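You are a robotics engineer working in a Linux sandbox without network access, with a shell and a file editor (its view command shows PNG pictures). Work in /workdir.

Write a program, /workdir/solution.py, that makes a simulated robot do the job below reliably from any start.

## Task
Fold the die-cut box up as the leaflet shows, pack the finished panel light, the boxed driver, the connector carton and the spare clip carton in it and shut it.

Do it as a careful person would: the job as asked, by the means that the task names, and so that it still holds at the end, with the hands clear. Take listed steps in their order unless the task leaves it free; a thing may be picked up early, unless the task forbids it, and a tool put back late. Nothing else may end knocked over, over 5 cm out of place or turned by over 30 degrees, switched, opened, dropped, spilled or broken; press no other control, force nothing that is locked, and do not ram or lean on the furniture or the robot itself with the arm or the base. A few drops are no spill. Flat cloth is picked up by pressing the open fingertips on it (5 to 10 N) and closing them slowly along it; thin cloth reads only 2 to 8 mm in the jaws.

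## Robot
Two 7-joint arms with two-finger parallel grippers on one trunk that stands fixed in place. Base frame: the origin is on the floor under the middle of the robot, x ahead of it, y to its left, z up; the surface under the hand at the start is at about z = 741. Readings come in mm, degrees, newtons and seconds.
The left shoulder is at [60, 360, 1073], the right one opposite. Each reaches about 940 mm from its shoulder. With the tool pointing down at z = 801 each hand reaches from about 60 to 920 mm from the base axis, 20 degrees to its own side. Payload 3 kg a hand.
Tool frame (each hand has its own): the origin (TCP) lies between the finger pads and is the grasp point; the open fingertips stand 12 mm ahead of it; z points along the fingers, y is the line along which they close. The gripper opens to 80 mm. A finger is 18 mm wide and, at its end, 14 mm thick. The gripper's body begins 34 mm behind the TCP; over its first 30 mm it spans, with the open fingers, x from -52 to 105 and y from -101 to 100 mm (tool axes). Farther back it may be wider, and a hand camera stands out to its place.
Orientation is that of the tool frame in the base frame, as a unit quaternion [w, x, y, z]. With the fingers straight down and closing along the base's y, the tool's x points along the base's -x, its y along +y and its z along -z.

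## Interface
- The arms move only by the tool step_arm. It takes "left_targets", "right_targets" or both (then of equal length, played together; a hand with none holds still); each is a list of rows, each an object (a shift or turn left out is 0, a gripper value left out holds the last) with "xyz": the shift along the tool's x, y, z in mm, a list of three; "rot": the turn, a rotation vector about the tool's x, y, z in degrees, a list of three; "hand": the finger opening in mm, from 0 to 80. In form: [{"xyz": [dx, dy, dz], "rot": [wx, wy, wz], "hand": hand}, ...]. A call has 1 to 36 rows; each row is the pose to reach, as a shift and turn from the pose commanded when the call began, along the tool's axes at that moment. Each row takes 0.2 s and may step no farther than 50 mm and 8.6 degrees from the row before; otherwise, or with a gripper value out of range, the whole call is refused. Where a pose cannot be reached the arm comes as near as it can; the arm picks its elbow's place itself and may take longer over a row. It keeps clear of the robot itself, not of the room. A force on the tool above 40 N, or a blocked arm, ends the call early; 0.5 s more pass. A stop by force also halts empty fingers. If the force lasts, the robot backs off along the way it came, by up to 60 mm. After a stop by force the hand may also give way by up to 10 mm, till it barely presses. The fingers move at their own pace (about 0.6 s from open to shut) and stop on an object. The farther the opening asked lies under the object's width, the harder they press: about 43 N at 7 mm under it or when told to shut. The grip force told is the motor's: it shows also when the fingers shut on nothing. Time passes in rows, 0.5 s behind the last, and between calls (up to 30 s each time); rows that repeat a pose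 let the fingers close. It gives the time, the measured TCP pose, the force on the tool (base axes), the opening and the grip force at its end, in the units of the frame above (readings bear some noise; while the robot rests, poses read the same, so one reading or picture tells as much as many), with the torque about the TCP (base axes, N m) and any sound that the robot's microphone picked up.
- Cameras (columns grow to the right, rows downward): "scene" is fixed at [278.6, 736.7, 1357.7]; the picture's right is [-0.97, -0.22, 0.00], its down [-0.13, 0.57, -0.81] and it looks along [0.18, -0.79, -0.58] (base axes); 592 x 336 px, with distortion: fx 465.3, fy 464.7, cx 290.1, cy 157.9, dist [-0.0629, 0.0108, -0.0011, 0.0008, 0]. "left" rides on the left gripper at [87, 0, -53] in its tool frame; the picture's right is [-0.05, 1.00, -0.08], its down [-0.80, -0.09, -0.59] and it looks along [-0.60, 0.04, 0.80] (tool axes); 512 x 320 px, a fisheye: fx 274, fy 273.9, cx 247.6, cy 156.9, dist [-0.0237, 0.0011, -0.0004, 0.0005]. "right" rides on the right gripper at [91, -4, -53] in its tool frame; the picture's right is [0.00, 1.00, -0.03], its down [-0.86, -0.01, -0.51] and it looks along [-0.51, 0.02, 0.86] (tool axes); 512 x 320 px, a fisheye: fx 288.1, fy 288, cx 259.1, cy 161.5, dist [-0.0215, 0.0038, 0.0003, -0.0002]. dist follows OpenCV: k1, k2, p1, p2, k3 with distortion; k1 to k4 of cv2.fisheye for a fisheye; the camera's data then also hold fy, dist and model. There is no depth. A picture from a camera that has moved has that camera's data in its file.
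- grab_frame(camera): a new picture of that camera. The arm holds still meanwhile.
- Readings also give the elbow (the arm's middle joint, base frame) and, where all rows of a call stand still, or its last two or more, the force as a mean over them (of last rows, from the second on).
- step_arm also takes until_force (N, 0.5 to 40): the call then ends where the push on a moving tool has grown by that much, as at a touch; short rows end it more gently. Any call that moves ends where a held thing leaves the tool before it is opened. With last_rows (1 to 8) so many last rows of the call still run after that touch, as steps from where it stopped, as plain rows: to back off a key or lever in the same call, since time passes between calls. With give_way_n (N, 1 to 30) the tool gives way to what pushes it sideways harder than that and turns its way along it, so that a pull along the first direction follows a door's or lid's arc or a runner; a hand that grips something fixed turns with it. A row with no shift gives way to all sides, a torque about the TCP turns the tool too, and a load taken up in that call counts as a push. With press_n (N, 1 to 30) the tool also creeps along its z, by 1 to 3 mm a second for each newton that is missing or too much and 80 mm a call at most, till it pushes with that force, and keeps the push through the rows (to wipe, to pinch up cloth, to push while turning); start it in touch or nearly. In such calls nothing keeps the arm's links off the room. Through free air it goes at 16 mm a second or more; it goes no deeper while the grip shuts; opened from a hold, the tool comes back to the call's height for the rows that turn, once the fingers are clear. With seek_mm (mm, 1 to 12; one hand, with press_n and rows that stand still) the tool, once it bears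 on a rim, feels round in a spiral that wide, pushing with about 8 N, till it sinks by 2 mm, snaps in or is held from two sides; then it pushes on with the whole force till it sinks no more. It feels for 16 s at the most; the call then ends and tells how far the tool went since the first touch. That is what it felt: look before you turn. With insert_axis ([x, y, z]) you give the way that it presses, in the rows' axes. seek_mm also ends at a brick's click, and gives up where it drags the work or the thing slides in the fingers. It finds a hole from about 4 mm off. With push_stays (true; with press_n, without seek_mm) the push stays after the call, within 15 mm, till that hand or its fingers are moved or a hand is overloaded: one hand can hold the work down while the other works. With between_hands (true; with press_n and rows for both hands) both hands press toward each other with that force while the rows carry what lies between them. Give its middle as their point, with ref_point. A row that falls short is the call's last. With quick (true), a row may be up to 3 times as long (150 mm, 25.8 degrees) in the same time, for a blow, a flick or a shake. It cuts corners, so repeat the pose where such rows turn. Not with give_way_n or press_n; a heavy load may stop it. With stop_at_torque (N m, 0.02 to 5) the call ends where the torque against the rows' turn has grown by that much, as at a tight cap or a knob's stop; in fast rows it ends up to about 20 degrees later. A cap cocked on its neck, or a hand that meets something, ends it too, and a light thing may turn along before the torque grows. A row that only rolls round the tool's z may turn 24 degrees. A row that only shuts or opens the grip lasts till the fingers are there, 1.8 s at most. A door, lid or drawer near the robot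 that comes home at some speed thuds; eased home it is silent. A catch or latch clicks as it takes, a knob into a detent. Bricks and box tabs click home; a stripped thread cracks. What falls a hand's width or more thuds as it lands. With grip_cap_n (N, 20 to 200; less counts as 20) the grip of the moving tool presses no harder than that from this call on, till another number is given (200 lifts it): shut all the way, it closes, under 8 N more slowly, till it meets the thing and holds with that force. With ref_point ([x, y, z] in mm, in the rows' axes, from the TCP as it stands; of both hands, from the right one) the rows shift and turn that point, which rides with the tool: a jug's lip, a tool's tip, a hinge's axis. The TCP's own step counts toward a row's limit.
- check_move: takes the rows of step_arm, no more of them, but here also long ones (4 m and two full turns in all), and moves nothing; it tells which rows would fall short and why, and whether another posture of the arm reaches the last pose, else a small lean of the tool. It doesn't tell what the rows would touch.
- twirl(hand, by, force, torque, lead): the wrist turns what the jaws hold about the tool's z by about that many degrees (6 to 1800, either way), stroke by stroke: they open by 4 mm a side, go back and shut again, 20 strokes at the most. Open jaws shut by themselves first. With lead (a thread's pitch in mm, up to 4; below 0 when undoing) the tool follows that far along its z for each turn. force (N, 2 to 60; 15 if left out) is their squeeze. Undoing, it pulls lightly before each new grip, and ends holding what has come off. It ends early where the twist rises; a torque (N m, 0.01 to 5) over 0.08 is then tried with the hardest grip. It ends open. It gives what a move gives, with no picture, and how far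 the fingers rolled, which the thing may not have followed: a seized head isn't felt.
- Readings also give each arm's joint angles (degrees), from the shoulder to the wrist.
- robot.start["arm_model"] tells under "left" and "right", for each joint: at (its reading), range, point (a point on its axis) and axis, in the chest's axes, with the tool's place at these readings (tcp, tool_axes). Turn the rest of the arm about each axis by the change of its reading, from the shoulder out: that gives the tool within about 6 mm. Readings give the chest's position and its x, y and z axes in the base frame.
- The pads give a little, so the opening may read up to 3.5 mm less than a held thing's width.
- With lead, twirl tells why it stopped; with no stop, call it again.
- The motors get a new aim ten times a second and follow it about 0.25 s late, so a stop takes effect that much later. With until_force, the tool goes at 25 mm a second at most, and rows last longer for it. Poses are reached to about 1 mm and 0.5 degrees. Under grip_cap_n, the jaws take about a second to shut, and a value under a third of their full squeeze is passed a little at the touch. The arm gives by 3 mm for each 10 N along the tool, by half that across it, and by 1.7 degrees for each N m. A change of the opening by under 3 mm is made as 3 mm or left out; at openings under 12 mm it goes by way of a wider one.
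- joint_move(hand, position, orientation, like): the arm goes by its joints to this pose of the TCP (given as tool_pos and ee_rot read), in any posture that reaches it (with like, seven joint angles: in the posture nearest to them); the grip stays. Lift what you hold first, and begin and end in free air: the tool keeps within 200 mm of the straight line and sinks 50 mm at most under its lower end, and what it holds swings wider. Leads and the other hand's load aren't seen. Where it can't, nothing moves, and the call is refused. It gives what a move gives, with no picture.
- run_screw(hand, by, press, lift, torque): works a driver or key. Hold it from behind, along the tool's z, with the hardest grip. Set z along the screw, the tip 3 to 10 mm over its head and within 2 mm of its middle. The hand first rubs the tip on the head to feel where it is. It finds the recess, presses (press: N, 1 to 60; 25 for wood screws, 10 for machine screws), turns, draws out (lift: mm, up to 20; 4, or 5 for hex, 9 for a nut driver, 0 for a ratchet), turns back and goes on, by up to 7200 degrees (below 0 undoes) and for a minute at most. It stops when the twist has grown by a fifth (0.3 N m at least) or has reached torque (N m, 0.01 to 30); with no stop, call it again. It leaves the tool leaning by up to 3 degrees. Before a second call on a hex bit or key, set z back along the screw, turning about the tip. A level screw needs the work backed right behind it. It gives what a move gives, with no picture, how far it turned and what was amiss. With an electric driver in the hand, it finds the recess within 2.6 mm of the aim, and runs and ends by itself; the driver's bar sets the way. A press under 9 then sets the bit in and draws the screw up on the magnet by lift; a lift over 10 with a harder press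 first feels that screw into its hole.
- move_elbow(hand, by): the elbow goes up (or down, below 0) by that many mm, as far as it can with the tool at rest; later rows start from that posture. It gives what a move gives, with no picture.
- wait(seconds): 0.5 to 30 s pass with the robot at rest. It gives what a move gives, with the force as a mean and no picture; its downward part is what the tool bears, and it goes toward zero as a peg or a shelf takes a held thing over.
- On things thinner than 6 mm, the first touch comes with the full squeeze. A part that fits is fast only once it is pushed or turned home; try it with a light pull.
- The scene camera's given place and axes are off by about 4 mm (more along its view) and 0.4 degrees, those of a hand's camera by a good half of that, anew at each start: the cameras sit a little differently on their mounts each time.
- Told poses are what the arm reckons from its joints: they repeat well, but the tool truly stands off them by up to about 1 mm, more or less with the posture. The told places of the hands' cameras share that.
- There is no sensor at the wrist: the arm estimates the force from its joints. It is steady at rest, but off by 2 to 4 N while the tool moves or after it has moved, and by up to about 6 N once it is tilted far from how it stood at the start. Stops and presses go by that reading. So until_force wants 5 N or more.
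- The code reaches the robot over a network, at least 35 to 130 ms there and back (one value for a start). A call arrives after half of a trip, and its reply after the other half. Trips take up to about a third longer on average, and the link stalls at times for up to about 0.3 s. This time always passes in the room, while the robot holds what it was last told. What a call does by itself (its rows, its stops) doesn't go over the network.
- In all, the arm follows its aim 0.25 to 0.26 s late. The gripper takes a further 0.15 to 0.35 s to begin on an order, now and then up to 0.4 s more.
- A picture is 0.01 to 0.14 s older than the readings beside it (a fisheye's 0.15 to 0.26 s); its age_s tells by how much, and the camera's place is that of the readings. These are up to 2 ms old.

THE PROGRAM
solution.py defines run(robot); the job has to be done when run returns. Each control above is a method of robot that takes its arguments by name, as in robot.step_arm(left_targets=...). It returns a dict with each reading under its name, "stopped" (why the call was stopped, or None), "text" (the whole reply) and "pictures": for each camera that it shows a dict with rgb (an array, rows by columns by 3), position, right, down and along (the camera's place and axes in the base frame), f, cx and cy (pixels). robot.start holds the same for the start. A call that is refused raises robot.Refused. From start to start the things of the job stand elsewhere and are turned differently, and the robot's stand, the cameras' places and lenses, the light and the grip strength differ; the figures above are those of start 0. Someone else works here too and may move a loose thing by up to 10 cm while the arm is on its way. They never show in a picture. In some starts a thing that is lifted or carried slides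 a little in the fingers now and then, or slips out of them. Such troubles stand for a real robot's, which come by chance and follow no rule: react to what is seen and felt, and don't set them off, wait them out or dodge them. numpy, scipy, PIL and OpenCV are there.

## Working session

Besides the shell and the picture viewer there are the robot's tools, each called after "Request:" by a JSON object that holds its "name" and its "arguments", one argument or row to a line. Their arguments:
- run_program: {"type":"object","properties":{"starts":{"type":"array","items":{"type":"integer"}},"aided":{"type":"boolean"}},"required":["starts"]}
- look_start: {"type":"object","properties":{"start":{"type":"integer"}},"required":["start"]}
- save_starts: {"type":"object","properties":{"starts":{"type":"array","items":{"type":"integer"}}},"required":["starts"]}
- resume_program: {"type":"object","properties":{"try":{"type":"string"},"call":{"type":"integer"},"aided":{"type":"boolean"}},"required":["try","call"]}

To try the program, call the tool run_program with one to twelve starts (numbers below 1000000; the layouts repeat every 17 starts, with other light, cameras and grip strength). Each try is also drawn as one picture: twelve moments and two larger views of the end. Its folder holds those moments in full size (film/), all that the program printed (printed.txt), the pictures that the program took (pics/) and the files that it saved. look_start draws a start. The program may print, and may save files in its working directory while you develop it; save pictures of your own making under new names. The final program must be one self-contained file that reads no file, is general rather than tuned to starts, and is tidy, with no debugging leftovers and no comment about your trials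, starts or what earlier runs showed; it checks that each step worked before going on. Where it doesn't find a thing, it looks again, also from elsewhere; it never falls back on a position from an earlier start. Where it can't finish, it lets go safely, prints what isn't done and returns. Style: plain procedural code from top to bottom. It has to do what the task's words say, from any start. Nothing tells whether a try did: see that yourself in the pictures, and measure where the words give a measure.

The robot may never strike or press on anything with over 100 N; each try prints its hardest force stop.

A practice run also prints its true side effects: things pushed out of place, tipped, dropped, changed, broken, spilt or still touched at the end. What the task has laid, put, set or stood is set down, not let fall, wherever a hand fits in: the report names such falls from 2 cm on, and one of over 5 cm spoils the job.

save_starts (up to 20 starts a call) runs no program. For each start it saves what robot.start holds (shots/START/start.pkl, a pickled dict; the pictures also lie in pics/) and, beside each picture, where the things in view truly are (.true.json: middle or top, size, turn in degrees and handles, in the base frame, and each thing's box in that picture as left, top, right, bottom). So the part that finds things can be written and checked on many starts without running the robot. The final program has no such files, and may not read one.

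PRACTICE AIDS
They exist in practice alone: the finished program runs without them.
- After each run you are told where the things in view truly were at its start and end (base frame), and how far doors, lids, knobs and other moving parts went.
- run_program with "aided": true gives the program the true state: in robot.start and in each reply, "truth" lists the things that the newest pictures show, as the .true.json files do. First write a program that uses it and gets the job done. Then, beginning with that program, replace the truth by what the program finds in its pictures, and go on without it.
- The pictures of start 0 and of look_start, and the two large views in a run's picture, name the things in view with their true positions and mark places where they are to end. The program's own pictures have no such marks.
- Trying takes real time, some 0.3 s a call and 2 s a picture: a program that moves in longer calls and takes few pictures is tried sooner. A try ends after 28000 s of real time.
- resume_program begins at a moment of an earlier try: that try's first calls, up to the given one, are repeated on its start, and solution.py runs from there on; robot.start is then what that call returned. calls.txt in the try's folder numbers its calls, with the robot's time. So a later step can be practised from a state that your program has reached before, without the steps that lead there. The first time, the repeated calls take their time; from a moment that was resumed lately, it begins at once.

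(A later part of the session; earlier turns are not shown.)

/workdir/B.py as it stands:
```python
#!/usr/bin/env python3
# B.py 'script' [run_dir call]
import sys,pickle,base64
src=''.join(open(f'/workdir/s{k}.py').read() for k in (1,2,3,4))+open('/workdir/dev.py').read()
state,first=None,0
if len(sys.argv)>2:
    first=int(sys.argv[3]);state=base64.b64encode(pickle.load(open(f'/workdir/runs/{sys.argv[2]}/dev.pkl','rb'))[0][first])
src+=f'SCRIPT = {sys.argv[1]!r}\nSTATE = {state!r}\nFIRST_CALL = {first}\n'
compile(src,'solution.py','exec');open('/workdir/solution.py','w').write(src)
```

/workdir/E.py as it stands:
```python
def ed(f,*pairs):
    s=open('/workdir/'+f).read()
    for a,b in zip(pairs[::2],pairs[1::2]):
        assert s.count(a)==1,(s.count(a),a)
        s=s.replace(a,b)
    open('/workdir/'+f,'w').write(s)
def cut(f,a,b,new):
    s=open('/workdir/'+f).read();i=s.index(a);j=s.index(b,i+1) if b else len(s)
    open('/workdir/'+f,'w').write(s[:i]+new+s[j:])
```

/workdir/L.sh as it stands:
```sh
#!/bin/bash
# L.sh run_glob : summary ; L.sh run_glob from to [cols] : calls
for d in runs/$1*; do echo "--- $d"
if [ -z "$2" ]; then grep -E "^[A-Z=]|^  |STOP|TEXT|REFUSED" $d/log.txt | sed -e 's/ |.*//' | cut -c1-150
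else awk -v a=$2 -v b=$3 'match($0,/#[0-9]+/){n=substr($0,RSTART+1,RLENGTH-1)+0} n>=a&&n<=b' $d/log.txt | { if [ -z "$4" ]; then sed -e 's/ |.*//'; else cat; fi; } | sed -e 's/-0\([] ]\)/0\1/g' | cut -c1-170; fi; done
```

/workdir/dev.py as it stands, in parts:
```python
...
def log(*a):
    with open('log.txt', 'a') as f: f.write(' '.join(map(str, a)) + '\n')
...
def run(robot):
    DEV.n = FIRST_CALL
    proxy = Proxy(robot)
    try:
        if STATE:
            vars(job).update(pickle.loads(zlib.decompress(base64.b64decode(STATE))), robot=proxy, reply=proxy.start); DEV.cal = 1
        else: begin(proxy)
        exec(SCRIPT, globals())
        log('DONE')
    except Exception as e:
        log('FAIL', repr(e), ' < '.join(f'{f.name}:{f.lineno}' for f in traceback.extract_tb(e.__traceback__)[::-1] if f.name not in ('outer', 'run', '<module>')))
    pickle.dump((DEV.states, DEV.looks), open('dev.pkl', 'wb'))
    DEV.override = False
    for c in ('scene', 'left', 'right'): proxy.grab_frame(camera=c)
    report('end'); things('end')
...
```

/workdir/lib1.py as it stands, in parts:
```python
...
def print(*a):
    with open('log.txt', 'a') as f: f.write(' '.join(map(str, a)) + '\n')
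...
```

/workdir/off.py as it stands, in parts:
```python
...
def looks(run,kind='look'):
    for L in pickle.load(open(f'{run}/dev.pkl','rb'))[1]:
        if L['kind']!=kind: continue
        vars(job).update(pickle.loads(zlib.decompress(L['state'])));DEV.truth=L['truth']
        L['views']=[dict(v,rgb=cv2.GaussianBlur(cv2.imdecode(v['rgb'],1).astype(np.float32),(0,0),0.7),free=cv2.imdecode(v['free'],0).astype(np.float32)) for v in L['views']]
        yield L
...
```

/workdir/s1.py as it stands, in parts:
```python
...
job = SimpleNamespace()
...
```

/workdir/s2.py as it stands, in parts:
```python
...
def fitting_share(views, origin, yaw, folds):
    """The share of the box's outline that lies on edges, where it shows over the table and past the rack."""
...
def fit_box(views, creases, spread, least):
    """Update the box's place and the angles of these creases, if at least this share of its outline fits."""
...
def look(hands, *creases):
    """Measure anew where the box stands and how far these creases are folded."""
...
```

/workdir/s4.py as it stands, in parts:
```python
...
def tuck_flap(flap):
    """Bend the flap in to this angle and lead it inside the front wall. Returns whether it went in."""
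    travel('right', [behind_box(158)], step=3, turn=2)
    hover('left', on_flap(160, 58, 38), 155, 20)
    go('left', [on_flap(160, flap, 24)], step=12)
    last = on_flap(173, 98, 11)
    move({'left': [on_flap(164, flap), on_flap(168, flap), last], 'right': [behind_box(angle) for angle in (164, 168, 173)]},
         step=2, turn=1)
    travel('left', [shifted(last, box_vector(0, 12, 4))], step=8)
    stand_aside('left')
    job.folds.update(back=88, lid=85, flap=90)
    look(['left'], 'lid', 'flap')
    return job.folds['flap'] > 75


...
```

```bash
cd /workdir && ./L.sh 089 358 420 | sed -e 's/ o\[[^]]*\]//' -e 's/<module> //' -e 's/ back=.*//' | grep -v "  end\|stand_as" | cut -c1-95
```

```text
--- runs/089_start42
== #358 squeeze_front t=703 real=7
 #359 squeeze_f l [1.0 84.0 32.9] e[1 1 4] F[1 4 8] w30.6/4.2 
 #360 squeeze_f l [0.5 89.0 30.6] e[1 -1 1] F[1 0 1] w33.2/1.8 
 #361 squeeze_f l [0.3 90.2 30.6] e[0 0 1] F[-1 1 4] w26.6/19.3 
 #362 squeeze_f l [0.2 90.3 30.1] e[0 0 1] F[0 2 0] w34.1/2.9 
 #363 squeeze_f l [0.7 89.8 30.1] e[1 0 1] F[0 2 0] w26.0/17.5 
 #364 squeeze_f l [0.3 89.6 29.8] e[0 0 0] F[0 1 0] w33.7/1.5 
 #365 squeeze_f l [0.4 90.0 30.2] e[0 0 1] F[-1 2 0] w24.6/16.2 
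 #366 squeeze_f l [0.3 89.7 29.6] e[0 0 0] F[0 0 1] w33.4/2.5 
 #367 squeeze_f l [0.6 89.9 30.1] e[1 0 1] F[0 4 3] w20.9/16.8 
 #368 squeeze_f l [0.5 89.5 29.6] e[0 -1 0] F[0 2 1] w33.2/0.6 
 #369 squeeze_f l [0.6 89.6 30.6] e[1 0 1] F[1 4 1] w11.4/19.6 
PEEK a t=724 front=90.4 ledge=70.1 inner=110.0
== #370 lock_front t=724 real=45
 #371 lock_fron l [0.4 94.2 29.6] e[0 0 0] F[0 2 -3] w29.5/0.1 
 #372 lock_fron l [0.4 94.2 29.6] e[0 0 0] F[0 2 -2] w9.2/20.3 
 #373 lock_fron l [0.4 94.2 29.6] e[0 0 0] F[0 2 -3] w9.2/19.7 
 #374 lock_fron l [0.7 93.6 28.6] e[1 -1 -1] F[-4 2 14] w10.6/19.6 
 #374 TEXT heard: click, click
 #375 lock_fron l [-0.0 93.2 108.6] e[0 -1 -6] F[0 1 -2] w40.3/0.0 
LOOK #382 lr 0.74 [552 -8 732 -5.7] err[1.3 -0.5 0.1 0.1] fro=90 led=79 inn=100 ffe=90 fbe=88 
DONE
LOOK #385 end [552 -8 732 -5.7] err[1.3 -0.5 0.1 0.1] fro=90 led=79 inn=100 ffe=90 fbe=88 
```

```bash
cd /workdir; cat > st.py <<'EOF'
import glob,re,sys
print('start slides | lifts/overfolds: ns fs nw fw | front lifts,creases | earlooks squeezes locks | raise_back lampslides tucks presses | lookretry minshare maxerr')
for pat in sys.argv[1:]:
  for d in sorted(glob.glob('runs/'+pat+'*')):
    t=open(d+'/log.txt').read()
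    secs=re.split(r'\n== #\d+ ',t)
    def runs(s,name):
        seq=[m for m in re.findall(r'\n #\d+ (\w+) [lr] |\n(LOOK)',s)];seq=[a or b for a,b in seq];seq=[x for x in seq if x in(name,'LOOK')]
        return sum(1 for a,b in zip(['']+seq,seq) if b==name and a!=name)
    S=lambda n:''.join(s for s in secs if s.startswith(n))
    su=[f"{runs(s,'lift_edge')}/{runs(s,'overfold')}" for s in secs if s.startswith('stand_up')]
    sh=[float(x) for x in re.findall(r'LOOK #\d+ [lr]+ (\d\.\d+)',t)]
    er=[max(abs(float(a)),abs(float(b))) for a,b in re.findall(r'LOOK #\d+ [lr]+ \d.*err\[(\S+) (\S+)',t)]
    print(d[5:].replace('start',''),runs(S('slide_blank'),'slide_bla'),'|',*su,'|',runs(S('fold_front'),'lift_edge'),runs(S('fold_front'),'crease_fr'),'|',runs(S('fold_ear '),'fold_ear'),len(re.findall(r'squeeze_f l.*/[1-9]\d\.',t)),len(re.findall(r'lock_fron l',t))//4,'|',t.count('raise_back t='),runs(t,'slide_lam'),t.count(' tuck_flap 1'),runs(t,'press_lid'),'|',len(re.findall(r'#\d+ look [lr]',t)),min(sh,default=0),max(er,default=0))
EOF
python3 st.py 082 086
```

```text
start slides | lifts/overfolds: ns fs nw fw | front lifts,creases | earlooks squeezes locks | raise_back lampslides tucks presses | lookretry minshare maxerr
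082_17 2 | 1/1 3/1 1/1 2/1 | 1 1 | 4 0 2 | 1 2 1 1 | 0 0.73 2.5
082_19 1 | 1/1 2/1 1/1 2/1 | 1 1 | 4 0 3 | 1 2 1 1 | 0 0.71 3.1
082_20 1 | 1/1 2/1 1/1 2/1 | 1 1 | 4 0 4 | 1 1 1 1 | 0 0.65 3.7
082_22 2 | 1/1 2/1 1/1 2/1 | 1 1 | 4 0 4 | 1 2 1 1 | 0 0.73 3.6
082_26 2 | 1/1 2/1 1/1 2/1 | 1 1 | 4 0 5 | 1 2 1 1 | 0 0.67 3.9
082_27 1 | 1/1 2/1 1/1 2/1 | 2 1 | 4 0 6 | 1 2 1 1 | 0 0.74 2.1
082_28 2 | 1/1 2/1 1/1 2/1 | 1 1 | 4 0 4 | 1 2 1 1 | 0 0.71 7.1
082_29 2 | 1/1 2/1 1/1 2/1 | 1 1 | 4 0 3 | 1 2 1 1 | 0 0.69 2.1
082_30 1 | 1/1 2/1 1/1 1/1 | 1 1 | 4 0 4 | 1 1 0 0 | 0 0.69 2.0
082_33 2 | 1/1 2/1 1/1 2/1 | 1 1 | 4 0 5 | 1 1 1 1 | 0 0.63 3.3
086_35 1 | 1/1 2/1 1/1 1/1 | 2 1 | 4 0 2 | 1 6 0 0 | 0 0.74 2.7
086_38 3 | 1/1 3/1 1/1 2/1 | 1 1 | 4 0 3 | 1 2 1 1 | 0 0.7 3.5
086_40 2 | 1/1 2/1 1/1 2/2 | 1 1 | 4 0 3 | 1 2 1 1 | 0 0.7 7.6
086_41 1 | 1/1 2/1 1/1 1/1 | 1 1 | 4 0 3 | 1 3 1 1 | 0 0.75 4.0
086_42 2 | 1/1 2/1 | 1 1 | 4 0 4 | 0 0 0 0 | 0 0.79 3.8
086_47 1 | 1/1 2/1 | 2 1 | 4 0 4 | 0 0 0 0 | 0 0.75 3.2
086_48 1 | 1/1 3/1 1/1 2/1 | 1 1 | 4 0 3 | 1 2 1 1 | 0 0.75 2.2
086_49 1 | 1/1 3/1 1/1 2/1 | 2 1 | 4 0 3 | 1 2 0 0 | 0 0.63 1.9
086_51 4 | | 0 0 | 0 0 0 | 0 0 0 0 | 0 0 0
086_53 1 | 1/1 2/1 1/1 2/1 | 1 1 | 4 0 3 | 1 2 1 1 | 0 0.73 2.8
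086_54 1 | 1/1 2/1 | 1 1 | 4 0 4 | 0 0 0 0 | 0 0.75 2.5
086_56 2 | 2/1 2/1 2/1 2/1 | 1 1 | 4 0 3 | 1 2 1 1 | 0 0.72 2.8
```

```bash
cd /workdir && python3 - <<'EOF'
import glob,re
for d in sorted(glob.glob('runs/08[26]*')):
    ctx=''
    for l in open(d+'/log.txt'):
        if l.startswith('=='): ctx=' '.join(l.split(' t=')[0].split()[2:])
        m=re.match(r'LOOK #(\d+) ([lr]+) (\d\.\d+).*err\[(\S+) (\S+) \S+ (\S+)\]',l)
        if m:
            ang=[(a,b,c) for a,b,c in re.findall(r'(\w+)=(-?\d+)\((-?\d+)\)',l) if abs(int(b)-int(c))>6 and a not in('fro','led')]
            if max(abs(float(m[4])),abs(float(m[5])))>3.8 or float(m[3])<0.68 or abs(float(m[6]))>1.5 or ang: print(d[5:],ctx,*m.groups(),ang)
EOF
```

```text
082_start17 shut_lid 702 lr 0.73 2.5 -1.2 0.3 [('fla', '57', '48')]
082_start17 lower_lid 719 l 0.96 1.8 -1.1 -0.0 [('fla', '57', '44')]
082_start17 tuck_flap 114 731 l 0.77 2.3 -1.0 0.1 [('lid', '87', '64')]
082_start19 tuck_flap 114 641 l 0.83 2.1 -0.5 0.1 [('lid', '86', '52')]
082_start20 stand_up wing 1 42.5 8.5 88 459 r 0.65 -2.3 3.7 0.0 []
082_start20 shut_lid 622 lr 0.80 0.6 -0.4 -0.1 [('fla', '57', '48')]
082_start20 tuck_flap 114 648 l 0.96 0.6 -0.7 -0.1 [('lid', '86', '48')]
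082_start22 stand_up wing 1 42.5 8.5 88 440 r 0.73 -0.8 3.6 0.1 [('fw', '9', '1')]
082_start22 lower_lid 661 l 0.99 1.7 -0.1 -0.1 [('lid', '63', '71')]
082_start22 tuck_flap 114 672 l 0.79 2.0 -0.0 -0.3 [('lid', '86', '63')]
082_start26 fold_front 349 l 0.87 -3.9 0.6 0.1 []
082_start26 pack_cartons 589 lr 0.67 1.1 -0.4 -0.2 []
082_start26 lower_lid 667 l 0.96 1.2 -0.7 0.0 [('fla', '57', '40')]
082_start26 tuck_flap 114 678 l 0.83 1.0 -0.3 0.1 [('lid', '86', '63')]
082_start27 tuck_flap 114 676 l 0.93 1.9 -0.4 0.2 [('lid', '86', '56')]
082_start28 stand_up wing 1 42.5 8.5 88 459 r 0.72 -1.0 5.7 0.3 [('fw', '12', '4')]
082_start28 stand_up wing 1 42.5 8.5 88 471 r 0.73 -1.4 6.1 0.8 []
082_start28 stand_up wing 1 42.5 8.5 88 479 r 0.71 -1.2 7.1 0.1 []
082_start28 tuck_flap 114 674 l 0.84 2.6 0.3 0.1 [('lid', '86', '63')]
082_start29 tuck_flap 114 659 l 0.93 1.9 -0.1 0.3 [('lid', '86', '60')]
082_start33 shift_tray 387 lr 0.65 -0.0 0.6 0.3 []
082_start33 stand_up wing -1 42.5 8.5 88 403 l 0.63 1.8 -0.6 -0.6 []
082_start33 tuck_flap 114 645 l 0.94 1.0 -0.0 -0.3 [('lid', '87', '48')]
086_start38 fold_ear 1 -1 344 r 0.76 0.2 2.7 -0.1 [('fbe', '90', '83')]
086_start38 tuck_flap 114 707 l 0.76 1.5 0.3 -0.0 [('lid', '86', '102'), ('fla', '91', '84')]
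086_start40 fold_front 325 l 0.72 -7.6 1.2 0.3 []
086_start40 fold_front 336 l 0.77 -6.3 0.9 0.2 []
086_start40 stand_up wing 1 42.5 8.5 88 446 r 0.70 -3.2 4.3 1.1 []
086_start40 stand_up wing 1 42.5 8.5 88 461 r 0.72 -3.7 3.9 0.6 []
086_start40 tuck_flap 114 653 l 0.93 0.5 1.0 0.5 [('lid', '86', '56')]
086_start41 stand_up wing 1 42.5 8.5 88 445 r 0.75 -1.2 4.0 0.6 []
086_start41 stand_up wing 1 42.5 8.5 88 453 r 0.77 -2.0 3.9 0.2 []
086_start41 tuck_flap 114 660 l 0.93 2.7 0.2 0.1 [('lid', '86', '63')]
086_start48 shut_lid 631 lr 0.87 1.7 -0.3 -0.1 [('fla', '57', '48')]
086_start48 lower_lid 646 l 0.94 2.1 0.1 0.1 [('fla', '57', '64')]
086_start48 tuck_flap 114 657 l 0.86 2.2 -0.2 -0.1 [('lid', '87', '71')]
086_start49 shift_tray 404 lr 0.63 0.7 -0.4 0.3 []
086_start49 pack_cartons 578 lr 0.67 1.0 -0.8 0.1 []
086_start53 lower_lid 630 l 0.95 -0.9 -0.5 0.3 [('lid', '64', '72')]
086_start53 tuck_flap 114 642 l 0.78 2.1 -0.6 0.1 [('lid', '87', '63')]
086_start56 stand_up side -1 53.3 6.3 78 139 l 1.00 -1.4 0.1 0.2 [('ns', '-0', '7')]
086_start56 lower_lid 685 l 0.98 0.4 0.1 0.4 [('lid', '63', '72'), ('fla', '57', '5')]
086_start56 tuck_flap 114 696 l 0.85 1.8 -0.2 0.4 [('lid', '87', '71')]
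```

```bash
cd /workdir && for d in runs/08[26]*; do grep -q "^DONE" $d/log.txt && grep "^LOOK" $d/log.txt | tail -3 | head -2 | grep -o " lid=[^ ]*\| fla=[^ ]*" | tr '\n' ' ' && echo -n ';'; done; python3 off.py 082_start20:648 086_start53:642 086_start56:685
```

```text
 lid=87(64)  fla=91(85)  lid=93(92)  fla=87 ; lid=86(52)  fla=91(88)  lid=92(91)  fla=88 ; lid=86(48)  fla=91(88)  lid=92(92)  fla=87 ; lid=86(63)  fla=91(89)  lid=92(92)  fla=87 ; lid=86(63)  fla=91(92)  lid=92(92)  fla=87 ; lid=86(56)  fla=91(88)  lid=92(91)  fla=88 ; lid=86(63)  fla=91(92)  lid=93(92)  fla=87 ; lid=86(60)  fla=91(88)  lid=92(92)  fla=87 ; lid=87(48)  fla=91(88)  lid=93(93)  fla=86 ; lid=86(102)  fla=91(84)  lid=92(92)  fla=88 ; lid=86(56)  fla=91(88)  lid=93(92)  fla=87 ; lid=86(63)  fla=91(92)  lid=92(91)  fla=88 ; lid=87(71)  fla=91(92)  lid=93(92)  fla=87 ; lid=87(63)  fla=91(91)  lid=93(92)  fla=87 ; lid=87(71)  fla=91(92)  lid=93(92)  fla=87 ;
```

View /workdir/v/a.png

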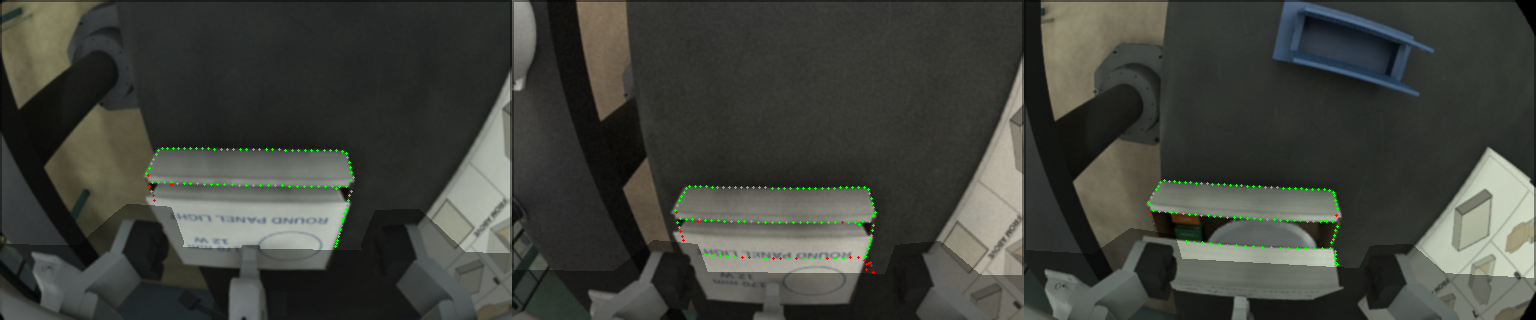

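```bash
cd /workdir && cat > x1.py <<'EOF'
from off import *
for run in sorted(glob.glob('runs/08[0126]*')):
    for L in looks(run):
        if L['args'][1:]==('lid','flap') and job.folds['lid']==85:
            ok=fit_box(L['views'],('flap',),24,0.6)
            T=L['truth']
            print(run[5:].replace('_start','/'),int(ok),f"{job.folds['flap']:.0f}",T.get('die-cut box lid flap',{}).get('now'),f"{fitting_share(L['views'],job.origin,job.yaw,job.folds):.2f}",end=' | ')
EOF
python3 x1.py
```

```text
082/17 1 104 90.9 0.91 | 082/19 1 104 91.1 0.94 | 082/20 1 108 91.1 0.98 | 082/22 1 100 91.2 0.94 | 082/26 1 99 91.2 0.99 | 082/27 1 107 91.2 0.96 | 082/28 1 104 91.1 0.98 | 082/29 1 104 91.1 0.98 | 082/33 1 104 90.9 0.97 | 086/38 1 100 91.1 0.91 | 086/40 1 104 91.4 0.96 | 086/41 1 104 91.1 0.99 | 086/48 1 104 91.0 0.97 | 086/53 1 104 91.0 0.97 | 086/56 1 99 91.0 0.97 | 
```

```bash
cd /workdir && cat > x1.py <<'EOF'
from off import *
ims=[]
for run in sorted(glob.glob('runs/07[89]*')+glob.glob('runs/08[01]*')):
    for L in looks(run):
        T=L['truth'];tr=[T.get('die-cut box '+n,{}).get('now') for n in ('lid','lid flap')]
        if not tr[0] or tr[0]<70: continue
        job.folds.update(back=88,lid=85,flap=90)
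        ok=fit_box(L['views'][:1],('flap',),24,0.6)
        print(run,L['n'],L['args'],int(ok),f"{job.folds['flap']:.0f}",tr,f"{fitting_share(L['views'][:1],job.origin,job.yaw,job.folds):.2f}")
EOF
python3 x1.py; for r in 078 079 080 081; do grep "^LOOK.* end" runs/$r*/log.txt | cut -c1-130; done
```

```text
runs/081_start8 695 (('left', 'right'), 'lid') 1 93 [94.3, 85.5] 0.90
LOOK #685 end [558 1 744 0.6] err[46.5 162.9 0.5 -29.8] led=84 bac=32 lid=66 fla=41 fs=89 fw=88 fbe=88 ns=90 nw=88 nbe=89 
LOOK #670 end [558 2 744 0.6] err[-0.0 5.2 0.5 -0.1] fro=90 led=84 inn=96 bac=87 lid=83 fla=92 fs=89 fw=88 fbe=89 ns=90 nw=88 nfe=
LOOK #733 end [558 2 744 0.6] err[1.5 -0.8 0.5 0.3] fro=90 led=84 inn=96 bac=86 lid=74 fla=23 fs=89 fw=88 fbe=89 ns=90 nw=88 nbe=9
LOOK #698 end [559 7 744 0.8] err[0.4 -0.2 0.5 0.0] fro=90 led=84 inn=96 bac=88 lid=94 fla=86 fs=90 fw=88 fbe=90 ns=90 nw=88 nbe=9
```

```bash
cd /workdir && python3 - <<'EOF'
from E import *
ed('s4.py','''    job.folds.update(back=88, lid=85, flap=90)
    look(['left'], 'lid', 'flap')''','''    job.folds.update(back=88, lid=85, flap=90)
    look(['left'], 'flap')''')
EOF
./B.py "
lift_lid(); lower_lid()
go('right', [behind_box(a) for a in (164,168,173)], step=2, turn=1)
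job.folds.update(back=88, lid=85, flap=90)
look(['left'], 'flap')
log('TUCK', tuck_flap(114))
log('PRESS', press_lid(175))
hover('right', shifted(behind_box(170), box_vector(0, -10, 0)), 130)
log('PRESS', press_lid(179.5))
" 077_start8 628
```

```text
(no output)
```

Request:
{"name": "resume_program", "arguments": {
  "try": "077_start8",
  "call": 628,
  "aided": true
}}

```text
start 8: the program ran to its end; ended at 1321 s after 50 calls; force stops 1, the hardest at 48 N; side effects: pz box lid is still touched; picture: runs/090_start8/film.png
truly, at the start (base frame, mm): die-cut box middle [607.0, 23.0, 746.0], turned 169.0 degrees; finished panel light middle [624.0, 336.0, 833.0], turned 0.0 degrees; die-cut box inside top [606.0, 21.0, 747.0], turned 169.0 degrees; boxed driver middle [572.0, -496.0, 755.0], turned -91.0 degrees; connector carton middle [840.0, -404.0, 754.0], turned 8.0 degrees; spare clip carton middle [561.0, -387.0, 754.0], turned 99.0 degrees; die-cut box right front ear middle [486.0, 171.0, 746.0], turned to 0.0 degrees (shut 90.0, open 0.0); spring clip middle [551.0, 330.0, 833.0], turned to -0.0 degrees (shut 0.0, open 140.0); die-cut box right side middle [463.0, 50.0, 746.0], turned to 0.0 degrees (shut 90.0, open 0.0); die-cut box front wall middle [630.0, 145.0, 746.0], turned to -0.0 degrees (shut 90.0, open 0.0); die-cut box wall top middle [635.0, 175.0, 746.0], turned to -0.0 degrees (shut 90.0, open 0.0); die-cut box inner wall middle [641.0, 203.0, 746.0], turned to -0.0 degrees (shut 90.0, open 0.0); spring clip middle [696.0, 330.0, 833.0], turned to -0.0 degrees (shut 0.0, open 140.0); die-cut box right back ear middle [440.0, -71.0, 746.0], turned to 0.0 degrees (shut 90.0, open 0.0); die-cut box back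 wall middle [584.0, -99.0, 746.0], turned to -0.0 degrees (shut 90.0, open 0.0); die-cut box lid flap middle [540.0, -329.0, 746.0], turned to 0.0 degrees (shut 90.0, open 0.0)
truly, at the end (base frame, mm): die-cut box middle [560.0, 37.0, 746.0], turned -178.0 degrees; finished panel light middle [586.0, 29.0, 765.0], turned -178.0 degrees; die-cut box inside top [560.0, 35.0, 747.0], turned -178.0 degrees; boxed driver middle [475.0, -19.0, 758.0], turned -87.0 degrees; connector carton middle [473.0, 89.0, 757.0], turned 2.0 degrees; spare clip carton middle [474.0, 45.0, 757.0], turned 2.0 degrees; die-cut box lid middle [562.0, -36.0, 871.0], turned to 60.9 degrees (shut 90.0, open 0.0); die-cut box back wall middle [563.0, -74.0, 770.0], turned to 61.8 degrees (shut 90.0, open 0.0); die-cut box left lid wing middle [677.0, -13.0, 862.0], turned to 88.1 degrees (shut 90.0, open 0.0); die-cut box lid flap middle [560.0, 36.0, 953.0], turned to 44.7 degrees (shut 90.0, open 0.0); die-cut box right lid wing middle [446.0, -20.0, 862.0], turned to 87.5 degrees (shut 90.0, open 0.0); die-cut box left back ear middle [653.0, -52.0, 773.0], turned to 96.6 degrees (shut 90.0, open 0.0); die-cut box right back ear middle [472.0, -57.0, 773.0], turned to 95.5 degrees (shut 90.0, open 0.0); die-cut box left side middle [680.0, 40.0, 773.0], turned to 89.0 degrees (shut 90.0, open 0.0); die-cut box right side middle [441.0, 33.0, 773.0], turned to 90.0 degrees (shut 90.0, open 0.0); die-cut box wall top middle [557.0, 131.0, 799.0], turned to 83.6 degrees (shut 90.0, open 0.0)
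truly, parts that move: die-cut box right front ear turns from 90 (shut) to 0 (open) degrees: 0 at the start, -21.9 to 167.2 on the way, 89.6 at the end; spring clip turns from 0 (shut) to 140 (open) degrees: -0 at the start, -0 to -0 on the way, -0 at the end; die-cut box right side turns from 90 (shut) to 0 (open) degrees: 0 at the start, -0.1 to 144.8 on the way, 90 at the end; die-cut box front wall turns from 90 (shut) to 0 (open) degrees: -0 at the start, -0 to 90.7 on the way, 89.5 at the end; die-cut box wall top turns from 90 (shut) to 0 (open) degrees: -0 at the start, -0 to 97.6 on the way, 83.6 at the end; die-cut box inner wall turns from 90 (shut) to 0 (open) degrees: -0 at the start, -8.7 to 109.7 on the way, 95.6 at the end; spring clip turns from 0 (shut) to 140 (open) degrees: -0 at the start, -0 to -0 on the way, -0 at the end; die-cut box right back ear turns from 90 (shut) to 0 (open) degrees: 0 at the start, -21.8 to 168.6 on the way, 95.5 at the end
```

```bash
cd /workdir && ./L.sh 090 645 720 | grep -v "  end\|stand_as\|set_elb" | sed -e 's/ fs=.*//' -e 's/fro=.*bac/bac/' | cut -c1-115
```

```text
--- runs/090_start8
== #647 lower_lid t=1271 real=1669
 #648 lower_lid r [-0.6 -76.2 69.2] e[-1 0 1] F[3 -1 4] w76.0/0.3 o[1 1 -1] 
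LOOK #650 l 0.96 [560 6 744 1.0] err[1.4 -0.4 0.5 0.2] led=84 bac=90 lid=64(67) fla=nan(48)
 #651 <module> r [-0.0 -68.1 61.9] e[0 1 1] F[3 0 5] w76.0/0.0 o[1 1 0] 
LOOK #653 l 0.94 [559 8 744 1.1] err[1.0 0.0 0.5 -0.0] inn=96 bac=90 lid=83 fla=nan(88)
== #653 tuck_flap 114 t=1288 real=1705
 #654 tuck_flap r [-0.1 -75.9 69.1] e[0 1 1] F[3 1 2] w76.0/0.2 o[1 1 -1] 
 #655 hover l [0.5 119.2 155.5] e[0 0 0] F[2 2 1] w0.0/24.7 o[3 1 2] 
 #656 hover l [-0.1 118.8 104.6] e[0 0 -1] F[1 0 0] w0.0/24.3 o[3 0 2] 
 #657 tuck_flap l [0.7 91.5 105.3] e[1 3 2] F[1 8 2] w0.0/24.5 o[3 -5 2] 
 #658 tuck_flap l [0.2 100.2 75.6] e[0 1 0] F[1 2 0] w0.0/23.7 o[3 -1 1] 
 #658 tuck_flap r [-0.7 -69.3 60.9] e[-1 0 0] F[3 -1 1] w76.0/0.3 o[1 2 0] 
 #659 tuck_flap l [-0.1 111.8 79.8] e[0 0 0] F[1 2 -1] w0.0/24.5 o[3 -1 2] 
LOOK #664 l 0.94 [558 7 744 1.0] err[0.3 0.2 0.5 0.2] inn=96 bac=90 lid=84 fla=nan(80)
TUCK True
 #665 press_lid r [-0.5 -68.5 60.3] e[0 0 0] F[2 0 2] w76.0/0.0 o[1 1 0] 
 #666 press_lid r [-0.1 -89.7 71.3] e[0 0 0] F[3 2 1] w76.0/0.3 o[1 1 0] 
LOOK #673 lr 0.87 [559 7 744 1.1] err[1.8 0.0 0.5 0.2] bac=52 lid=52(-2) fla=44 fw=88 ffe=90 fbe=88 nw=88 
PRESS False
 #674 hover r [3.0 -81.0 140.0] e[3 -1 10] F[1 -7 19] w76.4/1.2 o[1 0 -1] 
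 #675 hover r [5.3 -79.8 138.0] e[5 0 75] F[4 -2 6] w76.0/0.6 o[1 1 -1] STOP in row 2 (right hand): the force on th
FAIL Stuck('the right hand met something') travel:149 < hover:263
LOOK #678 end [559 7 744 1.1] err[-1.4 -29.6 0.5 -0.6] led=84 inn=96 bac=62 lid=61 fla=45
```

```bash
cd /workdir; python3 off.py 090:653,664,673 && python3 - <<'EOF'
import cv2
a=cv2.imread('/workdir/v/a.png');import numpy as np
b=np.hstack([a[:320],a[320:,:512]]);cv2.imwrite('/workdir/v/a.png',cv2.resize(b,None,fx=.75,fy=.75))
EOF
```

```text
(no output)
```

View /workdir/v/a.png

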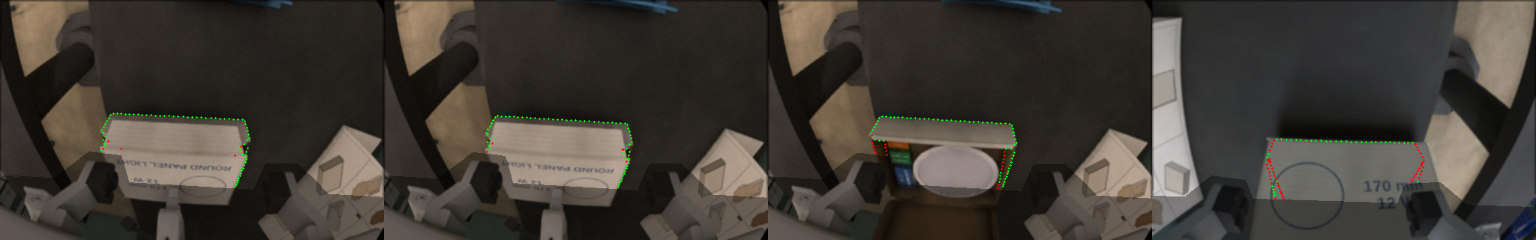

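```bash
cd /workdir && wc -l s1.py s2.py s3.py s4.py dev.py && cat s4.py
```

```text
  295 s1.py
  454 s2.py
  570 s3.py
  271 s4.py
  140 dev.py
 1730 total


# ---------------------------------------------------------------- packing

LAMP_PLACE = np.array([24.5, -10.0])
CARTON_LANE = -86.5


def take_lamp():
    """Lift the panel light out of its rack by its top."""
    for _ in range(3):
        views = []
        for shift in ((-50, -80), (-10, 80)):
            travel('left', [raised(job.aim['left'], 260), (job.rack + [*shift, 250], orient(180, 12), 80)])
            views.append(take_view('left'))
        lamp = find_lamp(views)
        if lamp is None:
            continue
        job.rack = lamp.middle
        grasp = lamp.middle + 58 * UP, orient(180 + lamp.yaw), 70
        travel('left', [shifted(grasp, 100 * UP)])
        set_elbow('left', 0)
        travel('left', [shifted(grasp, 50 * UP)], step=20)
        if not go('left', [grasp], step=3, until_force=6) and 32 < set_fingers('left', 0, grip_cap_n=200) < 40:
            if carry('left', [shifted(grasp[:2], 85 * UP)], 10):
                return
        set_fingers('left', 70)
    raise Stuck('the panel light could not be lifted')


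def lay_lamp():
    """Stand the light in the tray, leaning on the front wall with its face up, and let it go."""
    along, across = box_vector(0, *heading(35)), box_vector(0, *heading(125))
    leaning = box_point(24, 87.3, 56.8) + 29 * along + 18 * across, box_orient(0, 0, 55)
    way = [(box_point(24, 120, 235), box_orient(0)), shifted(leaning, 70 * UP), shifted(leaning, 25 * UP)]
    if not carry('left', way, 25):
        raise Stuck('the panel light slipped')
    feel('left', leaning, 8)
    resting = job.aim['left']
    go('left', [opened(resting, width) for width in (36, 38, 42, 46, 50, 54, 54, 54)])
    travel('left', [shifted(resting, 55 * along), shifted(resting, 55 * along + 40 * UP)], step=12)


def lower_lamp():
    """Push the leaning light off the wall by its upper rim, and let it down as the fingers draw back."""
    upright = box_orient(90)
    travel('left', [(box_point(25, 160, 170), upright, 0), (box_point(25, 135, 110), upright)])
    way = (112, 102), (104, 96), (98, 92), (91, 89), (100, 82), (125, 82)
    go('left', [(box_point(25, v, z), upright) for v, z in way], step=2.5)


def find_lamp_in_box(views):
    """Where the light's face lies in the tray, as (u, v), or None unless it lies flat."""
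    def model(values, view):
        return outline_of(view, LAMP_RIM @ np.eye(2, 3) + box_point(*values, 39), SHADES[WHITE, BROWN])
    fits = []
    for u, v, _ in block((0, 15, 30), (-25, -10, 5), (0,)):
        values = fit_outline(views, model, (u, v), (20, 20))
        found, in_view = edge_evidence(views, model, values)
        fits.append((found / max(in_view, 60), *values))
    return np.array(max(fits)[1:]) if max(fits)[0] > 0.55 else None


def slide_lamp(u, v, shift):
    """Press lightly on the light's face and slide it. Returns whether the face was felt."""
    upright = box_orient(90)
    hover('left', (box_point(u, v, 66), upright, 0), 135)
    idle = reading('left', 'ft_force')
    felt = feel('left', (box_point(u, v, 52), upright), 7, 1)
    if felt:
        way = [job.aim['left']] * 8 + [shifted(job.aim['left'], box_vector(*shift, 0))]
        go('left', way, press_n=float(np.clip(6 + idle[2], 2, 12)), step=1.5)
    travel('left', [raised(job.aim['left'], 135)])
    stand_aside('left', 150)
    return felt


def pack_lamp():
    take_lamp()
    lay_lamp()
    for _ in range(3):
        lower_lamp()
        if slide_lamp(25, -35, (0, -16)):
            break
    for attempt in range(6):
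        place = find_lamp_in_box(look(['left']))
        if place is None:
            slide_lamp(25, -35, (0, -10))
        elif np.any(abs(place - LAMP_PLACE) > (2 + 0.4 * attempt, 4 + 0.6 * attempt)):
            slide_lamp(*place, LAMP_PLACE - place)
        else:
            stand_aside('left', 300)
            set_fingers('right', 30)
            travel('right', [flap_grip(AJAR, 60, 30, 90)], step=15)
            stand_aside('right')
            return
    raise Stuck('the panel light does not lie in its place')


def lower_carton(v, width):
    """Carry the held carton over the lid, and set it down beside the light. Returns whether it lies there."""
    look(['left'])
    upright = box_orient(180)
    position, rotation = raised(job.aim['right'], 135)
    corner = np.array([min(position[0], job.origin[0] + 200), *position[1:]]), rotation
    way = [corner, (box_point(CARTON_LANE + 30, -230, 135), upright), (box_point(CARTON_LANE, v, 98), upright)]
    if not carry('right', way, 25):
        return False
    job.aim['right'] = tool_pose('right')
    for u in CARTON_LANE + np.array([0, -5, 5]):
        if go('right', [(box_point(u, v, 88), upright)], step=10):
            return False
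        if not go('right', [(box_point(u, v, 34), upright)], step=3, until_force=6):
            feel('right', (box_point(u, v, 23), upright), 4, 1)
        if not holds_something('right'):
            return False
        if in_box(job.aim['right'][0])[2] < 38:
            set_fingers('right', width + 5)
            travel('right', [raised(job.aim['right'], 95)], step=10)
            return True
        go('right', [raised(job.aim['right'], 88)], step=10)
    raise Stuck('a carton does not fit in')


def nudge(start, end):
    """Push a carton along its lane with the shut fingers."""
    upright = job.aim['right'][1]
    travel('right', [(box_point(CARTON_LANE, start, 95), upright, 0), (box_point(CARTON_LANE, start, 75), upright, 0)])
    if not go('right', [(box_point(CARTON_LANE, start, 26), upright)], step=3, until_force=6):
        go('right', [(box_point(CARTON_LANE, end, 26), upright)], step=3, until_force=6)
    away = shifted(job.aim['right'], box_vector(0, 4 * np.sign(start - end), 0))
    travel('right', [away, raised(away, 95)], step=15)


def pack_carton(name, v):
    for _ in range(5):
        spot_carton(name)
        grasp = choose_grasp(name, [SPANS[name]], [0])
        if grasp is None:
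            set_aside(name, distance_to(covered_by_box(GRID, job.origin, job.yaw)))
        elif take_carton(name, grasp) and lower_carton(v, reading('right', 'grip_width')):
            del job.cartons[name]
            return
    raise Stuck(f'the {name} could not be packed')


def pack_cartons():
    look(HANDS)
    pack_carton('boxed driver', -24)
    nudge(33, -5)
    pack_carton('connector carton', 38)
    nudge(2, 29)
    pack_carton('spare clip carton', 12)


# ---------------------------------------------------------------- shutting

def behind_box(angle):
    """The rear finger backs the back wall while the front finger holds the lid down at this angle."""
    return on_back_pad(box_point(0, -100, 36), angle - 194, 76)


def on_flap(angle, flap, depth=27):
    """The edge of the shut fingers on the outside of the flap."""
    rotation = box_orient(90, 0, 15)
    point = on_lid(angle, 185.2) + depth * backward(angle + flap) + 1.5 * backward(angle + flap - 90)
    return point - rotation @ [-9, 0, TIP], rotation, 0


def lift_lid():
    """Hook the lid at its end, leaning far enough for the palm to clear the flap, and swing it past upright."""
    stand_aside('right', 400)
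    look(HANDS, 'back', 'flap')
    pinch_side(70)
    hook_under(9, 177.5, -58)
    go('right', [behind_lid(angle, np.interp(angle, (12, 35, 90), (177, 172, 160)), np.interp(angle, (45, 90), (-58, -35)))
                 for angle in np.linspace(10, 112, 32)], grip_cap_n=200)
    let_side_go()


def lower_lid():
    """Bring the lid down until its wings are in, and slide the hand back over it."""
    way = [behind_lid(angle, 160, lean) for angle, lean in np.linspace((112, -35), (135, -49), 5)]
    way += [behind_lid(146, 125, -38), behind_lid(156, 90, -28), on_back_pad(box_point(0, -110, 58), -20, 76),
            shifted(behind_box(158), box_vector(0, -5, 0)), behind_box(158)]
    if go('right', way, until_force=14):
        raise Stuck('the wings do not go in')
    job.folds.update(back=89, lid=68, flap=57)
    look(['left'], 'lid', 'flap')


def tuck_flap(flap):
    """Bend the flap in to this angle and lead it inside the front wall. Returns whether it went in."""
    travel('right', [behind_box(158)], step=3, turn=2)
    hover('left', on_flap(160, 58, 38), 155, 20)
    go('left', [on_flap(160, flap, 24)], step=12)
    last = on_flap(173, 98, 11)
    move({'left': [on_flap(164, flap), on_flap(168, flap), last], 'right': [behind_box(angle) for angle in (164, 168, 173)]},
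         step=2, turn=1)
    travel('left', [shifted(last, box_vector(0, 12, 4))], step=8)
    stand_aside('left')
    job.folds.update(back=88, lid=85, flap=90)
    look(['left'], 'flap')
    return job.folds['flap'] > 75


def press_lid(angle):
    """Press the lid down to this angle and let it go. Returns whether it stays level with the walls."""
    go('right', [behind_box(172), behind_box(angle)], step=2, turn=1, until_force=20)
    travel('right', [shifted(behind_box(172), box_vector(0, -20, 10))], step=8)
    stand_aside('right')
    job.folds.update(lid=92, flap=88)
    look(HANDS, 'lid')
    return job.folds['lid'] > 90


def shut_lid():
    lift_lid()
    lower_lid()
    if not any(tuck_flap(flap) for flap in (114, 114, 122)):
        raise Stuck('the flap does not go in')
    for angle in (179.5, 181, 183):
        if press_lid(angle):
            return
        hover('right', shifted(behind_box(170), box_vector(0, -10, 0)), 130)
    raise Stuck('the lid does not stay down')


# ---------------------------------------------------------------- the whole job

STEPS = {'find the things': survey,
         'clear the work place': clear_work_place,
         'slide the blank there': slide_blank,
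         'check the cameras': check_cameras,
         'fold the sides up': fold_sides,
         'fold the ears in': fold_ears,
         'fold the front wall and lock it': fold_front,
         'fold the wings, the back wall and the flap': crease_lid,
         'pack the panel light': pack_lamp,
         'pack the three cartons': pack_cartons,
         'shut the lid': shut_lid}


def begin(robot):
    job.robot, job.reply, job.arms, job.heard = robot, robot.start, robot.start['arm_model'], ''
    job.aim = {hand: tool_pose(hand) for hand in HANDS}
    job.mount = {hand: np.zeros(6) for hand in HANDS}
    job.folds = dict.fromkeys(PANELS, 0)


def let_go(hand):
    """Set down what the hand holds, open it and raise it, as far as that can be done."""
    with suppress(Stuck, job.robot.Refused):
        job.aim[hand] = tool_pose(hand)
        if holds_something(hand):
            feel(hand, job.aim[hand], 200)
        set_fingers(hand, reading(hand, 'grip_width') + 15)
        go(hand, [shifted(job.aim[hand], 100 * UP)], until_force=12)


def run(robot):
    begin(robot)
    for number, step in enumerate(STEPS.values()):
        try:
            step()
        except (Stuck, robot.Refused) as trouble:
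            for hand in HANDS:
                let_go(hand)
            print(f"Stopped: {trouble}. Not done: {'; '.join(list(STEPS)[number:])}.")
            return
    print('The box is folded, packed and shut.')
```

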